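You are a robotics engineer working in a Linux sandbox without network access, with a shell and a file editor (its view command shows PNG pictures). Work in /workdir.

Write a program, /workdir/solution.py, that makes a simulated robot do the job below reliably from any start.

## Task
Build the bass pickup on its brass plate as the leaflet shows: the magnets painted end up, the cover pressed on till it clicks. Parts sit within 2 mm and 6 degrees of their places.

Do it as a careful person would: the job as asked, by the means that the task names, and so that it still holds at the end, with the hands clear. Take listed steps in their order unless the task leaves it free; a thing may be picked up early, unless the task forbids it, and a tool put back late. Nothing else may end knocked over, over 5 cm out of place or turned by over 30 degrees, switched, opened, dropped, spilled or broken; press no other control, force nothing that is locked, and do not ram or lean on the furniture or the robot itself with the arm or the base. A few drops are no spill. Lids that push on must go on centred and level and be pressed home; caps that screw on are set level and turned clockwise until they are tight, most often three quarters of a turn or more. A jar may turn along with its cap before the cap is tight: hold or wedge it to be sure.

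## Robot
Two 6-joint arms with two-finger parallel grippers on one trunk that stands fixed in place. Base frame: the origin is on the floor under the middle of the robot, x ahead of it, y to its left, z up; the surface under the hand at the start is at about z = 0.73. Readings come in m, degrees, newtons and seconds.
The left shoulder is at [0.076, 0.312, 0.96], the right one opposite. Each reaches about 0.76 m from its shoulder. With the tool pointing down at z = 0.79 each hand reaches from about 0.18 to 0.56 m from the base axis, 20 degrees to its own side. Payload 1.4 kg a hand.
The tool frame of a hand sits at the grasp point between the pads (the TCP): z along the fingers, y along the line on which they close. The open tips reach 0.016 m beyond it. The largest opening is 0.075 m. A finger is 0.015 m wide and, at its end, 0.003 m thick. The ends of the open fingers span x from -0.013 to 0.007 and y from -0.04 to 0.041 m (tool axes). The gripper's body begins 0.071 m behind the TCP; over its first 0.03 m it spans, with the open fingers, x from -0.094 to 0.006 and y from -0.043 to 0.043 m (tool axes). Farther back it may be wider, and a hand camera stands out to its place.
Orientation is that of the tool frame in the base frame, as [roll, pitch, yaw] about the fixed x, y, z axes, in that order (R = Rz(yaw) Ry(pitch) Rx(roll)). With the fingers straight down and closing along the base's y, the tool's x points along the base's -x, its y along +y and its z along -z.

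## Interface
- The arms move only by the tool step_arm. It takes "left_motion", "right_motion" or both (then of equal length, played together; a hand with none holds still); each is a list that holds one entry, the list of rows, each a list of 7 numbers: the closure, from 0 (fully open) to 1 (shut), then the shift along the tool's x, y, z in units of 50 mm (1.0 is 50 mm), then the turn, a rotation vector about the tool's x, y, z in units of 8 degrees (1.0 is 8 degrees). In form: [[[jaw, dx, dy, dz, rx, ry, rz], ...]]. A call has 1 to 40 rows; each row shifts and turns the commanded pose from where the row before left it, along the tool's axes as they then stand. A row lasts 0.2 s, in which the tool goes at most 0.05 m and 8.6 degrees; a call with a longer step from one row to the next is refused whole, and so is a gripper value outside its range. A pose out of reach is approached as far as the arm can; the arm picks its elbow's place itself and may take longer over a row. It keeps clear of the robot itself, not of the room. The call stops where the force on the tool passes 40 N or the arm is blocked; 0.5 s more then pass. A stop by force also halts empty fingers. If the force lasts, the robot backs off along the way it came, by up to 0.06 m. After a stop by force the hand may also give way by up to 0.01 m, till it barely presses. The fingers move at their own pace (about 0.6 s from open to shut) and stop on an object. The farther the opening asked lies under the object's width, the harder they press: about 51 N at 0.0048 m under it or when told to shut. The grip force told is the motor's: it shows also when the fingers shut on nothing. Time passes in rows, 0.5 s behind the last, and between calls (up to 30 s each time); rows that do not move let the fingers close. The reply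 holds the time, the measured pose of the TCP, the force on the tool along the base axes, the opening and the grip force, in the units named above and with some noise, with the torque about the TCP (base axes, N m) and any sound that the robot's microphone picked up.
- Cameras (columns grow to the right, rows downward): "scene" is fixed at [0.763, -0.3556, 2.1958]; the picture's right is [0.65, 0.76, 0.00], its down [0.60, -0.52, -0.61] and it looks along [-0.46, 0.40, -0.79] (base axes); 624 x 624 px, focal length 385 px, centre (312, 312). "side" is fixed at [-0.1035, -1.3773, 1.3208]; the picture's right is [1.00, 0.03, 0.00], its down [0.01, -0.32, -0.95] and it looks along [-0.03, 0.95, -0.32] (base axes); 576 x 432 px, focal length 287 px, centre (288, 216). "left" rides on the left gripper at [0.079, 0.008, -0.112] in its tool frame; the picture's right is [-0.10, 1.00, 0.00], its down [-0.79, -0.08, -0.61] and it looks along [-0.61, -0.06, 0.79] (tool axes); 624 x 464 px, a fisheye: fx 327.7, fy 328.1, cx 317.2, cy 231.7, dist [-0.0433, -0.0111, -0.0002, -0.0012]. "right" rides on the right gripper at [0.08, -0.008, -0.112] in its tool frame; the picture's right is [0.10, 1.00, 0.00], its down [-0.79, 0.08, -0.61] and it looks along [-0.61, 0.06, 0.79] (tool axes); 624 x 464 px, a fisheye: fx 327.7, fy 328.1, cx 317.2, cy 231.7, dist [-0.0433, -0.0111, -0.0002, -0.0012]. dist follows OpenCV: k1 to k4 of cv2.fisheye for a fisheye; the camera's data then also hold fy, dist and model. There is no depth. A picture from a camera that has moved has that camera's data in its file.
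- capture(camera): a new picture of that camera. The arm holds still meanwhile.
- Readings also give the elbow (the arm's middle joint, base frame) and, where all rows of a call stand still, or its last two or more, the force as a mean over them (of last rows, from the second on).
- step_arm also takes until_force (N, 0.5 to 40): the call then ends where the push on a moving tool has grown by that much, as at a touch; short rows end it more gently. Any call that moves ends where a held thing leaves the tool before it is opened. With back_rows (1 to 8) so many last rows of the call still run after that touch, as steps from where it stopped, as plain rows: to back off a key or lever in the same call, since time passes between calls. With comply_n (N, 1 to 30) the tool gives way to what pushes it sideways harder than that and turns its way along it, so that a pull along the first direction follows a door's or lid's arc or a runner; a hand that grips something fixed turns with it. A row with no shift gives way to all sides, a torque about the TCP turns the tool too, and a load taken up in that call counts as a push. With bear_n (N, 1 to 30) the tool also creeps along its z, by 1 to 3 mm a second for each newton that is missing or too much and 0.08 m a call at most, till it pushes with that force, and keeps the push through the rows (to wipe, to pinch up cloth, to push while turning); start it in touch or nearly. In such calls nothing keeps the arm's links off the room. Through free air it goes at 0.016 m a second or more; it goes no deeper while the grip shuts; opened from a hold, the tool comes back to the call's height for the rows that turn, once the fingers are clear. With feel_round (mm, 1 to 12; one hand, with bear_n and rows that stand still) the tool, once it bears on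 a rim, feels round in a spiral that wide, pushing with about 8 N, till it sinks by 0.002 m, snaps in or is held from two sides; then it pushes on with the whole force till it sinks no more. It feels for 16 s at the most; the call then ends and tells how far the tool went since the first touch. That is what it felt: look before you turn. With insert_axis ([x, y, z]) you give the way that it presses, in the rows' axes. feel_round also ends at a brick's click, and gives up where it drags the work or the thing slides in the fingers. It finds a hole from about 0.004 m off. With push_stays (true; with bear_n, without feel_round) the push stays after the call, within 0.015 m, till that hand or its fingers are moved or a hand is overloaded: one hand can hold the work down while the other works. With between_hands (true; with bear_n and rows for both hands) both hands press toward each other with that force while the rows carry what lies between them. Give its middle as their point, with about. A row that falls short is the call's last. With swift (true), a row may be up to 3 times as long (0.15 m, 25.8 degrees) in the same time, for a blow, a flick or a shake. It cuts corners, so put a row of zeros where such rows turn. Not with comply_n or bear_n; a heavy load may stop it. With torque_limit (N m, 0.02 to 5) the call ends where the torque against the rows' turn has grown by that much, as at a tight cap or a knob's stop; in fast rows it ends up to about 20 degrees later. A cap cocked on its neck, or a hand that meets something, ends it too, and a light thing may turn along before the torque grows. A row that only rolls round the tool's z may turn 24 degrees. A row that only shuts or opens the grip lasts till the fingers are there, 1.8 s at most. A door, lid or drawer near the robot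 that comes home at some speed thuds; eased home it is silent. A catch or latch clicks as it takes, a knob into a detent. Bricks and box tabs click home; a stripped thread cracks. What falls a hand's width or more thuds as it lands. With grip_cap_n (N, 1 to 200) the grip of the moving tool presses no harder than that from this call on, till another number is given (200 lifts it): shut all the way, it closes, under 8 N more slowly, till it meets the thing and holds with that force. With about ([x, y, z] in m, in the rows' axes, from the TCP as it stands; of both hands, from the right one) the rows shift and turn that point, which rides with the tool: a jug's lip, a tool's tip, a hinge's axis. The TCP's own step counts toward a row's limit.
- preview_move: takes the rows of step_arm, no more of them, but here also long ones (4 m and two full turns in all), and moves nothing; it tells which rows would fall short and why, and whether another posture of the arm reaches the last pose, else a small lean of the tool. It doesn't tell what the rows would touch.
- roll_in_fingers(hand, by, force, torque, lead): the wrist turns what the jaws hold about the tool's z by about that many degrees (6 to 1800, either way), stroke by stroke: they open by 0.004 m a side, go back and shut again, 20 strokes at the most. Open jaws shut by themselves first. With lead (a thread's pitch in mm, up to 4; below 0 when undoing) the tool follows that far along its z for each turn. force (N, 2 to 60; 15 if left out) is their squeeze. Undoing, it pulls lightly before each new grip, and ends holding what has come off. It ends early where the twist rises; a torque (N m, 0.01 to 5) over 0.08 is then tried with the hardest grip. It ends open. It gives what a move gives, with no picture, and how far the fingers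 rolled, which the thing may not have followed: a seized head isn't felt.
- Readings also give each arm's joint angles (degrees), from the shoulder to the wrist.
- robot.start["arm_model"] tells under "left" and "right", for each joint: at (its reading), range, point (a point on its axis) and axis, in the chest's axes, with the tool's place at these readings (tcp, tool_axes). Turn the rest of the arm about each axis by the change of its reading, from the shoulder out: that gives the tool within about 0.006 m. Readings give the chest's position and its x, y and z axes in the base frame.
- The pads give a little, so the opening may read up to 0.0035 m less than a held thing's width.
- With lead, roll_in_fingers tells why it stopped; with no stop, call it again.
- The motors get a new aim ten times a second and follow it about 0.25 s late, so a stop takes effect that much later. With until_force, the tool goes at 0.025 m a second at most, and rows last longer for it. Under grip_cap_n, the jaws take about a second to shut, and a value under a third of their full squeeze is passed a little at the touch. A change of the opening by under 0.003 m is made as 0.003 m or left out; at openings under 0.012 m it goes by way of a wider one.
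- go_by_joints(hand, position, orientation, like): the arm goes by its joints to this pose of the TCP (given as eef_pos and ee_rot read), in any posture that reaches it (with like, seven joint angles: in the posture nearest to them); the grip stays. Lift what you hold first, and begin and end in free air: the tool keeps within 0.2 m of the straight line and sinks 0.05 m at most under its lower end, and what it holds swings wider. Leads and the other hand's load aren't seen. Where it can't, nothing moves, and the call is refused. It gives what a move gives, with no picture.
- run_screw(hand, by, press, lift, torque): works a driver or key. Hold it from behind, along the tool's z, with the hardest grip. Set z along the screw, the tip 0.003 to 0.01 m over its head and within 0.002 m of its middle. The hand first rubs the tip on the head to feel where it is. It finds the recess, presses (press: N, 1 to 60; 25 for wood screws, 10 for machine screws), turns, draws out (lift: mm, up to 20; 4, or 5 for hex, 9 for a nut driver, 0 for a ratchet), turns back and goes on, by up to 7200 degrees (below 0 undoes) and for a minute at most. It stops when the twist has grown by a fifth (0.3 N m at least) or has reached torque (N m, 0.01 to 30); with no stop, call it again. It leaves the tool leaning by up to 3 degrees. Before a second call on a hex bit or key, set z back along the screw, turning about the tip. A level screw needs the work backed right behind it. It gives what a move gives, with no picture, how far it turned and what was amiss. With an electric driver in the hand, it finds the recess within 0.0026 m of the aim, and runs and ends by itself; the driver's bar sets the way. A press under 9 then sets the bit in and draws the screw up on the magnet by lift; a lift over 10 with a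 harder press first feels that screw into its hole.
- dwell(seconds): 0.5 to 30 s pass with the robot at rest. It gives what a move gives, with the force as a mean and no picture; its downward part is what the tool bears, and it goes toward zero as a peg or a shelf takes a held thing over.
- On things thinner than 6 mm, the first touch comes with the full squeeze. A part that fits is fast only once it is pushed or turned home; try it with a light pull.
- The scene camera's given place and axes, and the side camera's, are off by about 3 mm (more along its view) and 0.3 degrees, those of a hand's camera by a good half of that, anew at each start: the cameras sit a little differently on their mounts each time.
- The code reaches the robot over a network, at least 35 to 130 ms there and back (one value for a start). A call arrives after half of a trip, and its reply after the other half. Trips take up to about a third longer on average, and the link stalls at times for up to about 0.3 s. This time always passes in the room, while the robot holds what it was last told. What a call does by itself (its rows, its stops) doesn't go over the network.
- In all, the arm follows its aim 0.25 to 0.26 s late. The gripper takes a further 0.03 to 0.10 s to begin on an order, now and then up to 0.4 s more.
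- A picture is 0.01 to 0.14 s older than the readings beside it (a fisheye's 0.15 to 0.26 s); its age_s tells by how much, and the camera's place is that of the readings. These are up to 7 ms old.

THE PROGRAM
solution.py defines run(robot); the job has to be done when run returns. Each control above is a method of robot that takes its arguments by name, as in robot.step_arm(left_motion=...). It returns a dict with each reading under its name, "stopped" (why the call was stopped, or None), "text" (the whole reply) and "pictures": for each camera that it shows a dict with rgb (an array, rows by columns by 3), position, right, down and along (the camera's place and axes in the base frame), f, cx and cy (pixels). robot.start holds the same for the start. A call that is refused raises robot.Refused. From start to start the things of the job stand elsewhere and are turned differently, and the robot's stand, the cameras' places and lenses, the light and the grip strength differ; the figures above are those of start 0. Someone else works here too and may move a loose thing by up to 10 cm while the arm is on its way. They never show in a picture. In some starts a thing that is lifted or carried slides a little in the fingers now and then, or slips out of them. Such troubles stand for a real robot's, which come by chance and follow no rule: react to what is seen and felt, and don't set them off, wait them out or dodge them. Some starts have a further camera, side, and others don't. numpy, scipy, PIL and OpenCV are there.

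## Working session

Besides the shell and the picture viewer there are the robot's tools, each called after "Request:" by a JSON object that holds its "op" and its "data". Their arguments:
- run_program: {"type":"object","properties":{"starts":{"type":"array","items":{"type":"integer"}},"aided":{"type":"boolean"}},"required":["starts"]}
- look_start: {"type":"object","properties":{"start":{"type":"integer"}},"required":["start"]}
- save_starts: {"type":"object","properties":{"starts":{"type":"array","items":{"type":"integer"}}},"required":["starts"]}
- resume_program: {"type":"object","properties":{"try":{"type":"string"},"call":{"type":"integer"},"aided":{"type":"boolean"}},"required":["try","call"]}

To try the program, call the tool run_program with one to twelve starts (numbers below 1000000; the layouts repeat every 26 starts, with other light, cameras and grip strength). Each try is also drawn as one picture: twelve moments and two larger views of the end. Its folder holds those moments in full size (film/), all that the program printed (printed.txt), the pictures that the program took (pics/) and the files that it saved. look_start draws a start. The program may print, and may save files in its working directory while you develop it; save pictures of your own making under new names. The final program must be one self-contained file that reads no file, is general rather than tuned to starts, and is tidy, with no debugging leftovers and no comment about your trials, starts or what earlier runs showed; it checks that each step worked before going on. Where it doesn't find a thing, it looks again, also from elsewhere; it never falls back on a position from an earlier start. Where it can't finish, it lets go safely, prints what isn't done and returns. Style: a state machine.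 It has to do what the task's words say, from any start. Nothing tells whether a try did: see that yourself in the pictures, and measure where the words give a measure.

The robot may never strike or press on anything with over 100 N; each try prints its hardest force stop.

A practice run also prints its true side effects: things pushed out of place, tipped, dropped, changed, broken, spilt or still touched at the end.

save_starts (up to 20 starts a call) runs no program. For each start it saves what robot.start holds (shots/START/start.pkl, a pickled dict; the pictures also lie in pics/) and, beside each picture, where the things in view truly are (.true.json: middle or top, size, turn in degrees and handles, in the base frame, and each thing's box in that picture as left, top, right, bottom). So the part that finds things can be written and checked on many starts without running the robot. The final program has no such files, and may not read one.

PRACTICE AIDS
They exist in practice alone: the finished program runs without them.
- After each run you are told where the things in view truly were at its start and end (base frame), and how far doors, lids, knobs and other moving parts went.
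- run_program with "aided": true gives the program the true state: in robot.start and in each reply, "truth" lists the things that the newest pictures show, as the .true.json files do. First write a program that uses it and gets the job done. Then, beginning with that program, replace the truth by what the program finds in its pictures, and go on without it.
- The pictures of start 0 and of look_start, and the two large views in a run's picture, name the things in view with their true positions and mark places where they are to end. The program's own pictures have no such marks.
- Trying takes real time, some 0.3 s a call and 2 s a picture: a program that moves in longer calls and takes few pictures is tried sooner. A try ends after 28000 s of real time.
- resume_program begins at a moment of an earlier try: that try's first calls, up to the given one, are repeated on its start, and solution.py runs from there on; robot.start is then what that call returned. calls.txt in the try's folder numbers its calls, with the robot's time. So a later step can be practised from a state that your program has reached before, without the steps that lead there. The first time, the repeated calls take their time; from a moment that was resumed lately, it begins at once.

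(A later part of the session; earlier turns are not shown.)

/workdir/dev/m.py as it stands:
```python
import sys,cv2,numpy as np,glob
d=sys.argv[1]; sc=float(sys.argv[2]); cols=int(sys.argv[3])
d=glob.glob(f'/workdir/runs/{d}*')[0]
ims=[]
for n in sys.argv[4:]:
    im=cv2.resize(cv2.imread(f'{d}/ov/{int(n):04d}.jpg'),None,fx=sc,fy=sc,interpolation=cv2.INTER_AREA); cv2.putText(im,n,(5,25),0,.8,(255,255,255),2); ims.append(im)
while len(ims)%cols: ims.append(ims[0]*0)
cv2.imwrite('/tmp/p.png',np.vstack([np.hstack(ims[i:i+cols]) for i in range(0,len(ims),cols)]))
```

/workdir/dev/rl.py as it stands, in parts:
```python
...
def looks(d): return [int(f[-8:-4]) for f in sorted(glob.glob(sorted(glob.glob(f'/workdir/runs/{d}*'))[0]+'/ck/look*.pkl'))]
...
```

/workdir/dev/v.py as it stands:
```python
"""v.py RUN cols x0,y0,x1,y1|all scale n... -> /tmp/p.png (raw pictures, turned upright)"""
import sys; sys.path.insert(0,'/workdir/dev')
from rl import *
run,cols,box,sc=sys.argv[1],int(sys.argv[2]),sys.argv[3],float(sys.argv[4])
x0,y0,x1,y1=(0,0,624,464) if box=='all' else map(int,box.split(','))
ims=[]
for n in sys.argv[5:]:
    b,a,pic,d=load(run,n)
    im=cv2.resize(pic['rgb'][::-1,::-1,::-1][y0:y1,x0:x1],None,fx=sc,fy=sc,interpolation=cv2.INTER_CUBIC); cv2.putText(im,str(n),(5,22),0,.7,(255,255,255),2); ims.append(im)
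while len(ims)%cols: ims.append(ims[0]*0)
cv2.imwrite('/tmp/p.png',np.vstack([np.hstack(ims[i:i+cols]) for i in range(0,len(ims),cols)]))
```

Request:
{"op": "resume_program", "data": {"try": "022_start27", "call": 283, "aided": true}}

```text
start 27: the program ran to its end; ended at 1138 s after 386 calls; force stops 0; side effects: none; picture: runs/024_start27/film.png
truly, at the start (base frame, m): wound coil middle [0.604, -0.11, 0.744], turned -164.0 degrees; wound coil middle [0.483, -0.239, 0.737], turned 26.0 degrees; black pickup cover middle [0.488, -0.121, 0.747], turned -64.0 degrees; brass pickup plate middle [0.5, 0.0, 0.743], turned -90.0 degrees; pickup kit board middle [0.5, 0.0, 0.738], turned -90.0 degrees
truly, at the end (base frame, m): wound coil middle [0.511, 0.001, 0.749], turned -91.0 degrees; wound coil middle [0.488, 0.002, 0.749], turned 90.0 degrees; blue pole magnet middle [0.524, 0.148, 0.748], turned -90.0 degrees; red pole magnet middle [0.488, -0.008, 0.752], turned -87.0 degrees; red pole magnet middle [0.441, -0.003, 0.744], turned -45.0 degrees; blue pole magnet middle [0.476, 0.18, 0.748], turned -90.0 degrees; blue pole magnet middle [0.524, 0.116, 0.748], turned -90.0 degrees; red pole magnet middle [0.431, 0.144, 0.744], turned -1.0 degrees; red pole magnet middle [0.511, -0.009, 0.752], turned -87.0 degrees; blue pole magnet middle [0.476, 0.084, 0.748], turned -90.0 degrees; black pickup cover middle [0.488, -0.12, 0.747], turned -64.0 degrees; yellow band t-shirt middle [0.605, 0.464, 0.765], its own corners (two of the hem, then the upper outer ends) [[0.6, 0.383, 0.732], [0.582, 0.459, 0.731], [0.703, 0.48, 0.731], [0.532, 0.403, 0.733]], the middle of its top edge [0.658, 0.556, 0.732], 17% lying open;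 orange cloth middle [0.669, -0.414, 0.749], its own corners [[0.575, -0.448, 0.731], [0.646, -0.493, 0.731], [0.696, -0.379, 0.753], [0.62, -0.387, 0.731]], 22% lying open; pickup kit board middle [0.5, 0.001, 0.738], turned -90.0 degrees; brass pickup plate middle [0.5, 0.001, 0.743], turned -90.0 degrees
Not done: 1 of 4 red parts not in place; 4 of 4 blue parts not in place; 1 of 1 cover parts not in place (the board isn't where it was).
```

```bash
cd /workdir; d=$(ls -d runs/*_start27 | tail -1); echo $d; grep -E "STATE.*(approach|recover|survey|finish|set_down)|STRAY|DROPPED|DEPTH|TRUTH|Error|TEXT" $d/log.txt | cut -c1-200
```

```text
runs/024_start27
STATE 283 t0 survey 
  STRAY red~(-11.1 89.9 15.7 y30.0 t0.0)  middle [-11.09  89.86  10.95]
STATE 291 t508 approach left red~(-11.1 89.9 15.7 y30.0 t0.0) pitch 0 open 34 spin 0 way None STAGE [-62.   0.]
  DEPTH 7.1 of 8.0
STATE 311 t545 set_down 
STATE 319 t556 survey 
  STRAY red~(-58.9 3.5 9.5 y40.0 t0.0)  middle [-58.85   3.45   4.75]
STATE 328 t565 approach right red~(-58.9 3.5 9.5 y40.0 t0.0) pitch -37 open 24 spin -40 way None STAGE [-68.   125.25] UP
  DEPTH 9.0 of 8.0
STATE 349 t599 set_down 
STATE 354 t608 recover !! 3.0 the board isn't where it was
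STATE 371 t639 set_down 
STATE 376 t648 recover !! 4.5 the board isn't where it was
STATE 393 t679 set_down 
STATE 401 t693 survey 
  STRAY red~(21.6 53.4 13.0 y-0.0 t0.0)  middle [21.55 53.44  8.26]
STATE 411 t718 approach left red~(21.6 53.4 13.0 y-0.0 t0.0) pitch -24 open 24 spin 0 way None STAGE [-62.   0.]
  DEPTH 7.4 of 8.0
STATE 432 t759 set_down 
STATE 440 t770 survey 
  STRAY red~(-61.4 0.3 9.5 y140.0 t0.0)  middle [-61.36   0.25   4.75]
STATE 449 t786 approach left red~(-61.4 0.3 9.5 y140.0 t0.0) pitch -37 open 24 spin -160 way None STAGE [-68.   125.25] UP
  DEPTH 9.6 of 8.0
  DEPTH 8.6 of 8.0
STATE 474 t820 set_down 
STATE 482 t832 survey 
  STRAY red~(-50.5 151.4 9.7 y-170.0 t0.0)  middle [-50.46 151.37   5.  ]
STATE 491 t847 approach left red~(-50.5 151.4 9.7 y-170.0 t0.0) pitch 36 open 28 spin 0 way None STAGE [-62.   0.]
  DEPTH 7.4 of 8.0
STATE 511 t883 set_down 
STATE 519 t894 survey 
  STRAY red~(-60.1 0.6 9.5 y140.0 t0.0)  middle [-60.07   0.61   4.75]
STATE 528 t907 approach left red~(-60.1 0.6 9.5 y140.0 t0.0) pitch -37 open 24 spin -160 way None STAGE [-68.   125.25] UP
  DEPTH 7.0 of 8.0
STATE 548 t936 set_down 
STATE 556 t948 survey 
  STRAY red~(-80.1 135.4 9.5 y20.0 t0.0)  middle [-80.13 135.36   4.75]
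STATE 565 t962 approach left red~(-80.1 135.4 9.5 y20.0 t0.0) pitch -16 open 24 spin 0 way None STAGE [-62.   0.]
  DEPTH 8.0 of 8.0
STATE 585 t1000 set_down 
STATE 593 t1010 survey 
  STRAY red~(-61.0 123.9 9.5 y-90.0 t0.0)  middle [-61.03 123.89   4.75]
STATE 602 t1024 approach left red~(-61.0 123.9 9.5 y-90.0 t0.0) pitch -8 open 24 spin 0 way None STAGE [-62.   0.]
  DEPTH 8.4 of 8.0
STATE 622 t1062 set_down 
STATE 630 t1073 survey 
  STRAY red~(-83.1 3.4 9.5 y-40.0 t0.0)  middle [-83.14   3.38   4.75]
STATE 639 t1089 approach left red~(-83.1 3.4 9.5 y-40.0 t0.0) pitch -24 open 24 spin 0 way None STAGE [-68. 130.]
  DEPTH 7.5 of 8.0
STATE 659 t1121 set_down 
STATE 667 t1133 finish !! 8.5 the board isn't where it was
```

```bash
cd /workdir; sed -n '/STATE 328 .*approach/,/STATE 411 .*approach/p' runs/024_start27/log.txt | cut -c1-230; ls runs/024_start27/ov | tr '\n' ' ' | cut -c1-500
```

```text
STATE 328 t565 approach right red~(-58.9 3.5 9.5 y40.0 t0.0) pitch -37 open 24 spin -40 way None STAGE [-68.   125.25] UP
 look 333 r ok corr [ 0.99  0.42 -2.22  0.02 -0.19 -0.26] op 23.8 board:325/348,324/346 plate:74/78 coil:134/134,103/111  
 look 336 r ok corr [-0.5   0.62  0.07  0.04  0.04  0.08] op 23.8 board:316/357,317/358 plate:75/76 cover:102/120 coil:131/134,106/112  
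  MISS [-0.01  3.    5.85  0.59 -0.42 -0.06] lead [ 0.2  -1.46 -4.21]
STATE 336 t582 surround 
 look 339 r ok corr [ 0.82 -0.54 -0.42  0.06 -0.05 -0.12] op 23.8 board:302/346,302/345 plate:70/73 cover:75/90 coil:132/134,104/112  
  MISS [ 0.93 -1.09 -1.28 -0.29  0.02  0.29] lead [-0.21 -0.85 -3.11]
STATE 339 t586 grasp 
 look 342 r ok corr [ 0.14 -0.03 -0.08 -0.07  0.06 -0.05] op 8.4 board:289/331,290/332 plate:73/74 cover:78/89 coil:130/134,106/112  
  DEPTH 9.0 of 8.0
STATE 343 t590 carry 
 look 346 r ok corr [-0.66  0.11 -0.42 -0.06  0.02 -0.  ] op 8.4 board:306/346,310/347 plate:74/78 coil:132/134,105/114 load red~(-59.7 1.3 44.0 y40.3 t0.6) [ 1.2   0.   12.27] 
 look 349 r ok corr [ 0.16 -2.22 -1.42 -0.32  0.18  0.5 ] op 8.4 board:145/229,..318..,181/231 coil:36/58 load red~(-72.5 122.7 35.9 y-36.1 t88.7) [ 1.2   0.   12.27] 
STATE 349 t599 set_down 
 look 352 r LOST corr [ 0.   -0.01  0.1  -0.   -0.   -0.  ] op 8.4 board:125/226,..318..,140/240 load red~(-70.8 126.9 22.6 y133.4 t90.6) [ 1.2   0.   12.27] 
  MISS [ 0.26  0.53  4.85  0.43 -0.46 -0.04] lead [ 0.93  0.88 -0.92]
 look 354 r LOST corr [ 0.1   0.02 -0.    0.    0.    0.  ] op 8.4 board:128/226,..318..,141/239 load red~(-70.7 126.9 22.6 y133.5 t90.6) [ 1.2   0.   12.27] 
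STATE 354 t608 recover !! 3.0 the board isn't where it was
STATE 355 t612 choose 
  parts plate(0.0 0.2 2.6 y-0.4 t0.0) cover(-12.1 -121.0 15.9 y26.2 t0.6) coil(-11.7 0.7 16.6 y-0.5 t0.0)* coil(11.4 -0.2 16.6 y-0.6 t0.0)* leaflet 198.0 magnets 8
STATE 355 t612 find_kit 
STATE 364 t630 choose 
  parts plate(0.0 0.2 2.6 y-0.4 t0.0) coil(-11.7 0.7 16.6 y-0.5 t0.0)* coil(11.4 -0.2 16.6 y-0.6 t0.0)* cover(-11.8 -121.2 15.9 y25.8 t0.5) leaflet 195.9 magnets 8
STATE 364 t630 place_anew 
 look 366 r ok corr [ 0.06  0.09  0.06 -0.01  0.01 -0.  ] op 8.4 board:432/434,431/434 cover:194/204 load red~(-69.5 -108.4 192.9 y-87.6 t53.9) [ 1.2   0.   12.27] 
STATE 366 t632 carry 
 look 368 r ok corr [ 0.    0.01  0.03  0.01 -0.01  0.  ] op 8.4 board:431/434,431/434 cover:195/204 load red~(-69.5 -108.4 192.9 y-87.6 t54.0) [ 1.2   0.   12.27] 
 look 371 r ok corr [-1.36 -4.21 -0.16 -0.83 -0.23  0.08] op 8.4 board:138/221,..318..,175/224 coil:35/57 load red~(-71.8 120.7 44.1 y14.2 t89.5) [ 1.2   0.   12.27] 
STATE 371 t639 set_down 
 look 374 r LOST corr [ 0.   -0.2  -0.9  -0.07  0.07 -0.  ] op 8.4 board:87/209,..318..,126/227 load red~(-71.9 126.3 16.6 y-38.9 t89.6) [ 1.2   0.   12.27] 
  MISS [-0.86 -0.06 -1.21 -0.29  0.23  0.06] lead [ 0.33  1.22 -1.6 ]
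 look 376 r LOST corr [ 0.1 -0.  -0.1  0.   0.   0. ] op 8.4 board:83/209,..318..,129/229 load red~(-71.8 126.3 16.5 y-38.9 t89.6) [ 1.2   0.   12.27] 
STATE 376 t648 recover !! 4.5 the board isn't where it was
STATE 377 t652 choose 
  parts plate(0.0 0.2 2.6 y-0.4 t0.0) coil(-11.7 0.7 16.6 y-0.5 t0.0)* coil(11.4 -0.2 16.6 y-0.6 t0.0)* cover(-11.8 -121.0 15.8 y25.9 t1.1) leaflet 195.9 magnets 8
STATE 377 t652 find_kit 
STATE 386 t670 choose 
  parts plate(0.0 0.2 2.6 y-0.4 t0.0) coil(-11.7 0.7 16.6 y-0.5 t0.0)* coil(11.4 -0.2 16.6 y-0.6 t0.0)* cover(-12.2 -120.9 16.3 y26.0 t0.6) leaflet 195.9 magnets 8
STATE 386 t670 place_anew 
 look 388 r ok corr [ 0.02  0.05  0.02 -0.    0.    0.  ] op 8.4 board:430/434,430/434 cover:200/204 load red~(-70.5 -108.6 193.3 y-87.6 t54.1) [ 1.2   0.   12.27] 
STATE 388 t672 carry 
 look 390 r ok corr [-0.04  0.05 -0.06 -0.   -0.02 -0.  ] op 8.4 board:429/434,428/434 cover:196/204 load red~(-70.5 -108.5 193.2 y-87.6 t54.1) [ 1.2   0.   12.27] 
 look 393 r ok corr [-0.39 -2.86 -0.99 -0.99 -0.45 -0.13] op 8.4 board:139/223,..83..,181/224 plate:26/31 coil:35/57 load red~(-70.4 121.9 42.5 y22.2 t89.5) [ 1.2   0.   12.27] 
STATE 393 t679 set_down 
 look 396 r LOST corr [-0.4  0.5  0.3 -0.   0.   0.1] op 8.4 board:126/218,..318..,129/214 load red~(-72.6 126.4 17.2 y-8.9 t89.8) [ 1.2   0.   12.27] 
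  MISS [-1.52 -0.01 -0.53 -0.26  0.04 -0.02] lead [ 0.36  1.32 -1.86]
STATE 397 t689 release 
 look 401 r LOST corr [-0.1  -0.2  -0.4  -0.08  0.07 -0.  ] op 23.4 board:151/227,..318..,150/226  
STATE 401 t693 choose 
  parts plate(0.1 0.6 2.6 y-0.2 t0.0) coil(-11.7 0.7 16.6 y-0.5 t0.0)* coil(11.4 -0.2 16.6 y-0.6 t0.0)* cover(-12.1 -121.0 16.2 y25.9 t1.0) leaflet 195.9 magnets 7
STATE 401 t693 survey 
 look 407 l ok corr [4.94 0.93 1.03 0.22 0.23 0.15] op 74.5 board:136/311,..83..,270/319  
 look 411 l ok corr [-0.94 -0.11 -1.92  0.25 -0.01 -0.22] op 74.5 board:278/289,277/289 plate:49/53 coil:108/108,93/93  
  STRAY red~(21.6 53.4 13.0 y-0.0 t0.0)  middle [21.55 53.44  8.26]
STATE 411 t718 choose 
  parts plate(0.0 0.2 2.6 y-0.4 t0.0) coil(-11.7 0.7 16.6 y-0.5 t0.0)* coil(11.3 -0.3 16.6 y-0.7 t0.0)* cover(-12.1 -121.0 16.2 y25.9 t1.0) leaflet 195.9 magnets 8
STATE 411 t718 approach left red~(21.6 53.4 13.0 y-0.0 t0.0) pitch -24 open 24 spin 0 way None STAGE [-62.   0.]
0287.jpg 0291.jpg 0295.jpg 0298.jpg 0301.jpg 0304.jpg 0308.jpg 0311.jpg 0314.jpg 0319.jpg 0324.jpg 0328.jpg 0333.jpg 0336.jpg 0339.jpg 0342.jpg 0346.jpg 0349.jpg 0352.jpg 0354.jpg 0366.jpg 0368.jpg 0371.jpg 0374.jpg 0376.jpg 0388.jpg 0390.jpg 0393.jpg 0396.jpg 0401.jpg 0407.jpg 0411.jpg 0415.jpg 0418.jpg 0421.jpg 0424.jpg 0428.jpg 0432.jpg 0435.jpg 0440.jpg 0445.jpg 0449.jpg 0453.jpg 0456.jpg 0459.jpg 0462.jpg 0467.jpg 0471.jpg 0474.jpg 0477.jpg 0482.jpg 0487.jpg 0491.jpg 0495.jpg 0498.jpg 0501.
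```

```bash
cd /workdir; python3 dev/m.py 024_start27 0.5 3 342 349 352 396 401 407 411 477 482 && echo ok
```

```text
ok
```

View /tmp/p.png

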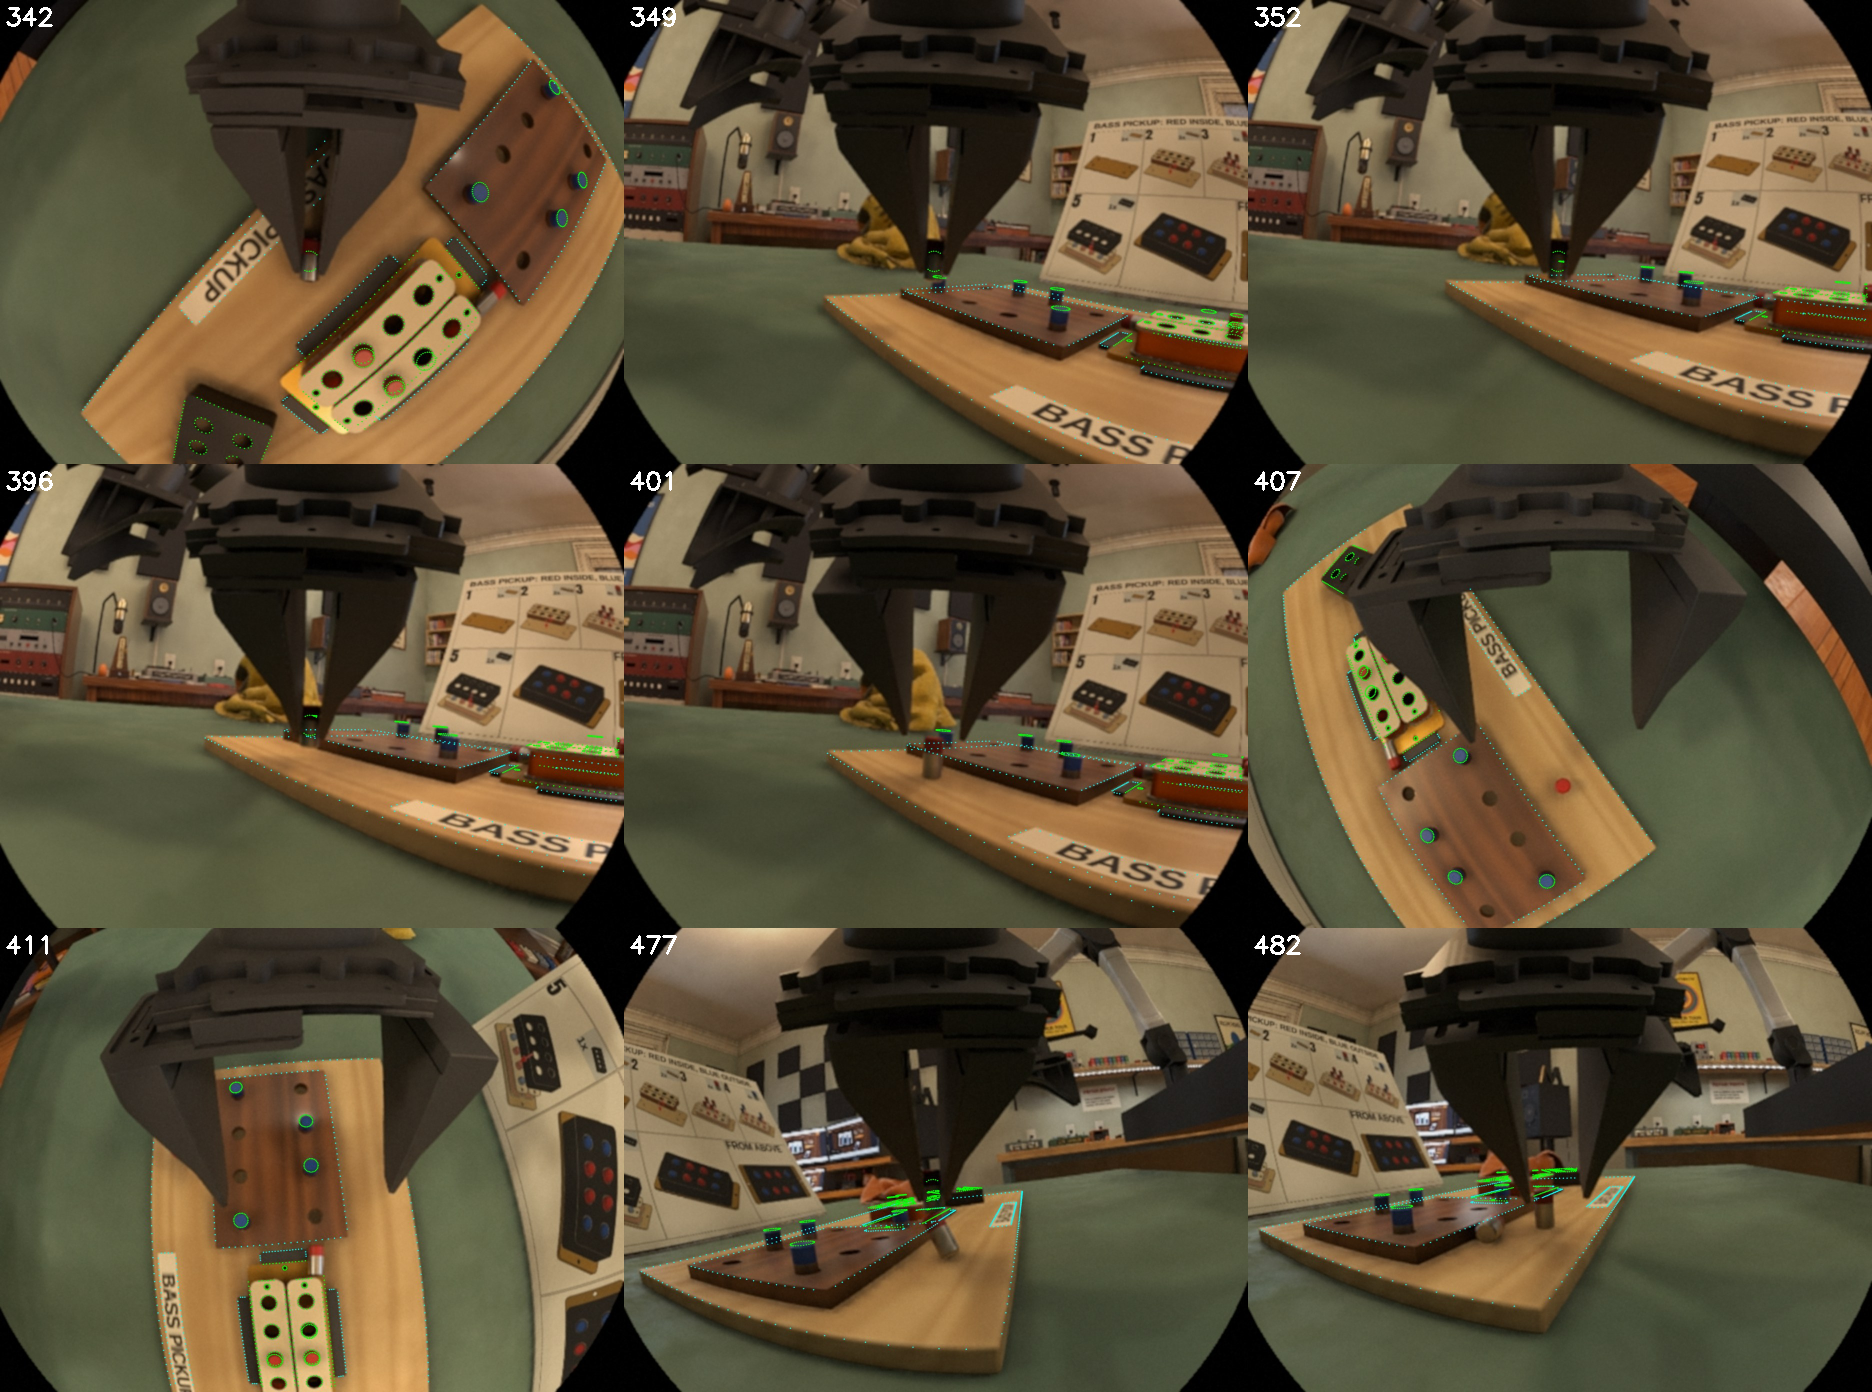

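```bash
cd /workdir; python3 - <<'E'
import cv2,numpy as np
ims=[]
for r,n in (('022_start27',283),('022_start27',291),('024_start27',287),('024_start27',291)):
    im=cv2.resize(cv2.imread(f'runs/{r}/ov/{n:04d}.jpg'),None,fx=.6,fy=.6,interpolation=cv2.INTER_AREA); cv2.putText(im,f'{r} {n}',(5,25),0,.8,(255,255,255),2); ims.append(im)
cv2.imwrite('/tmp/p.png',np.vstack([np.hstack(ims[:2]),np.hstack(ims[2:])]))
E
echo ok; for n in 180 192 223 283; do sed -n "${n}p" runs/022_start27/calls.txt; sed -n "${n}p" runs/024_start27/calls.txt; done
```

```text
ok
180 320.8 s capture
180 319.9 s capture
192 337.3 s capture
192 336.4 s capture
223 381.0 s capture
223 380.2 s capture
283 498.2 s capture
283 497.6 s capture
```

View /tmp/p.png

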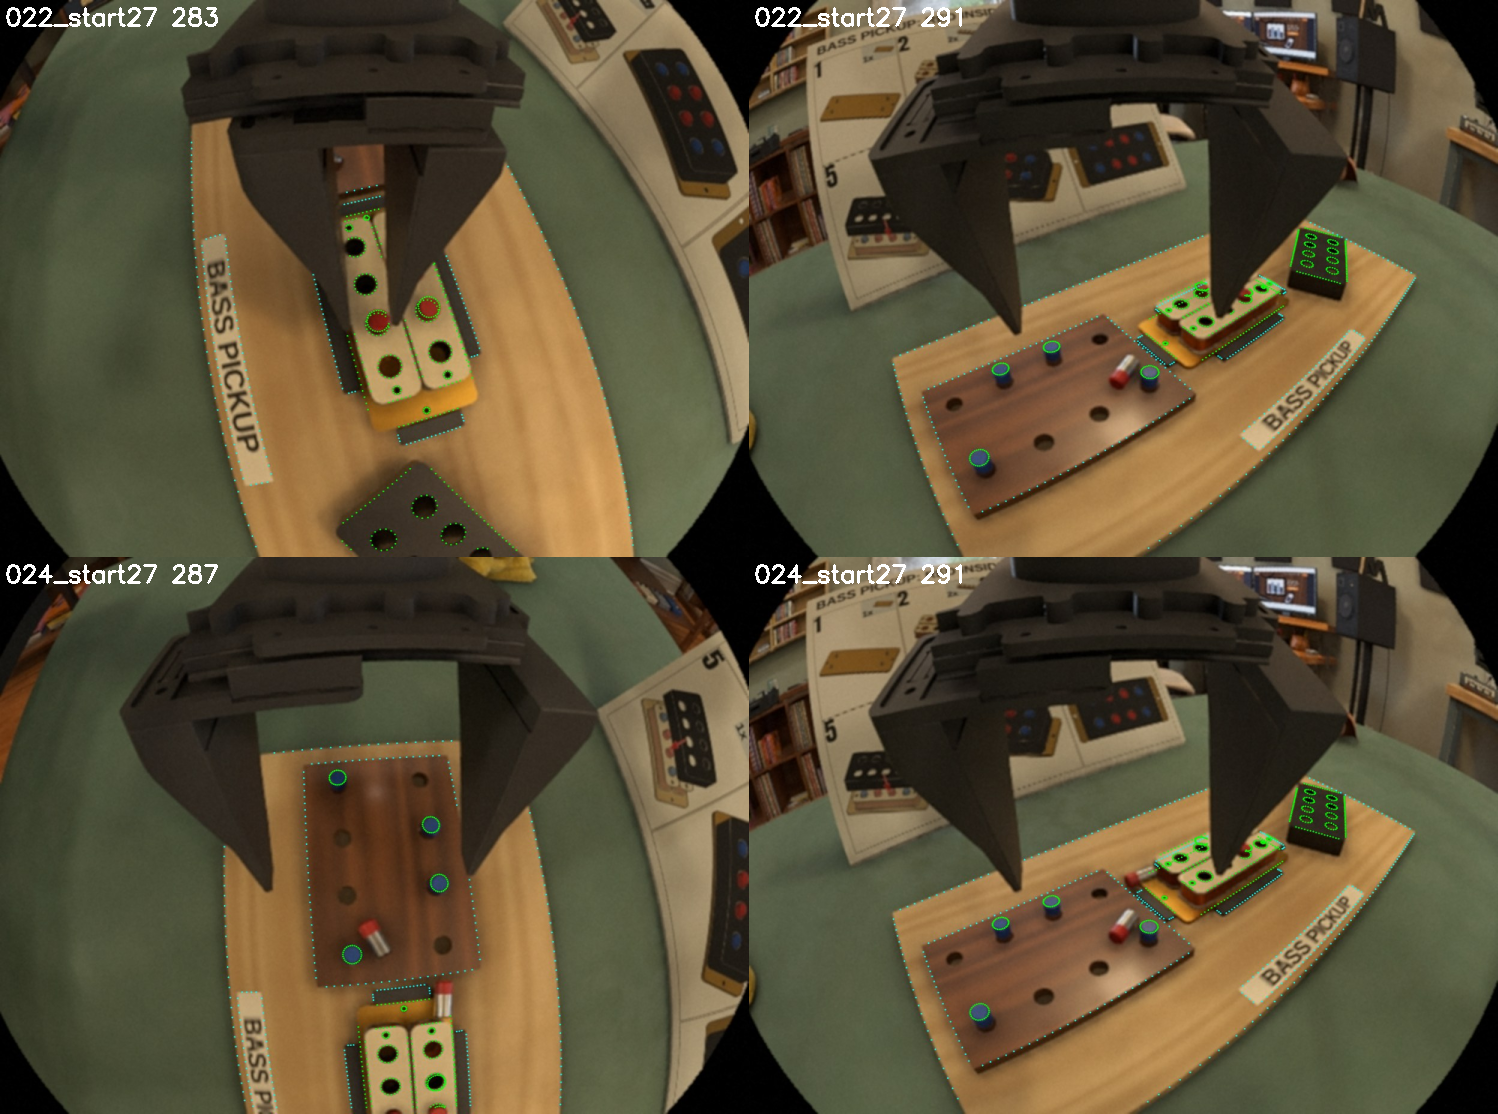

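```bash
cd /workdir; python3 -c "
import sys; sys.path.insert(0,'dev')
from rl import *
print(looks('018_start4'))"; python3 dev/v.py 018_start4 3 all 1.0 73 77 81 && echo ok
```

```text
[18, 21, 24, 27, 31, 34, 37, 40, 44, 50, 53, 56, 59, 64, 68, 73, 77, 81, 85, 89, 93, 97, 101, 106, 110, 114, 119, 124, 129, 134, 139, 144, 149, 153, 157, 161, 165, 169, 173, 177, 182, 186, 190, 195, 200, 205, 210, 215, 220, 225, 229, 233, 237, 241, 245, 249, 253, 258, 262, 266, 271, 276, 281, 286, 291, 296]
ok
```

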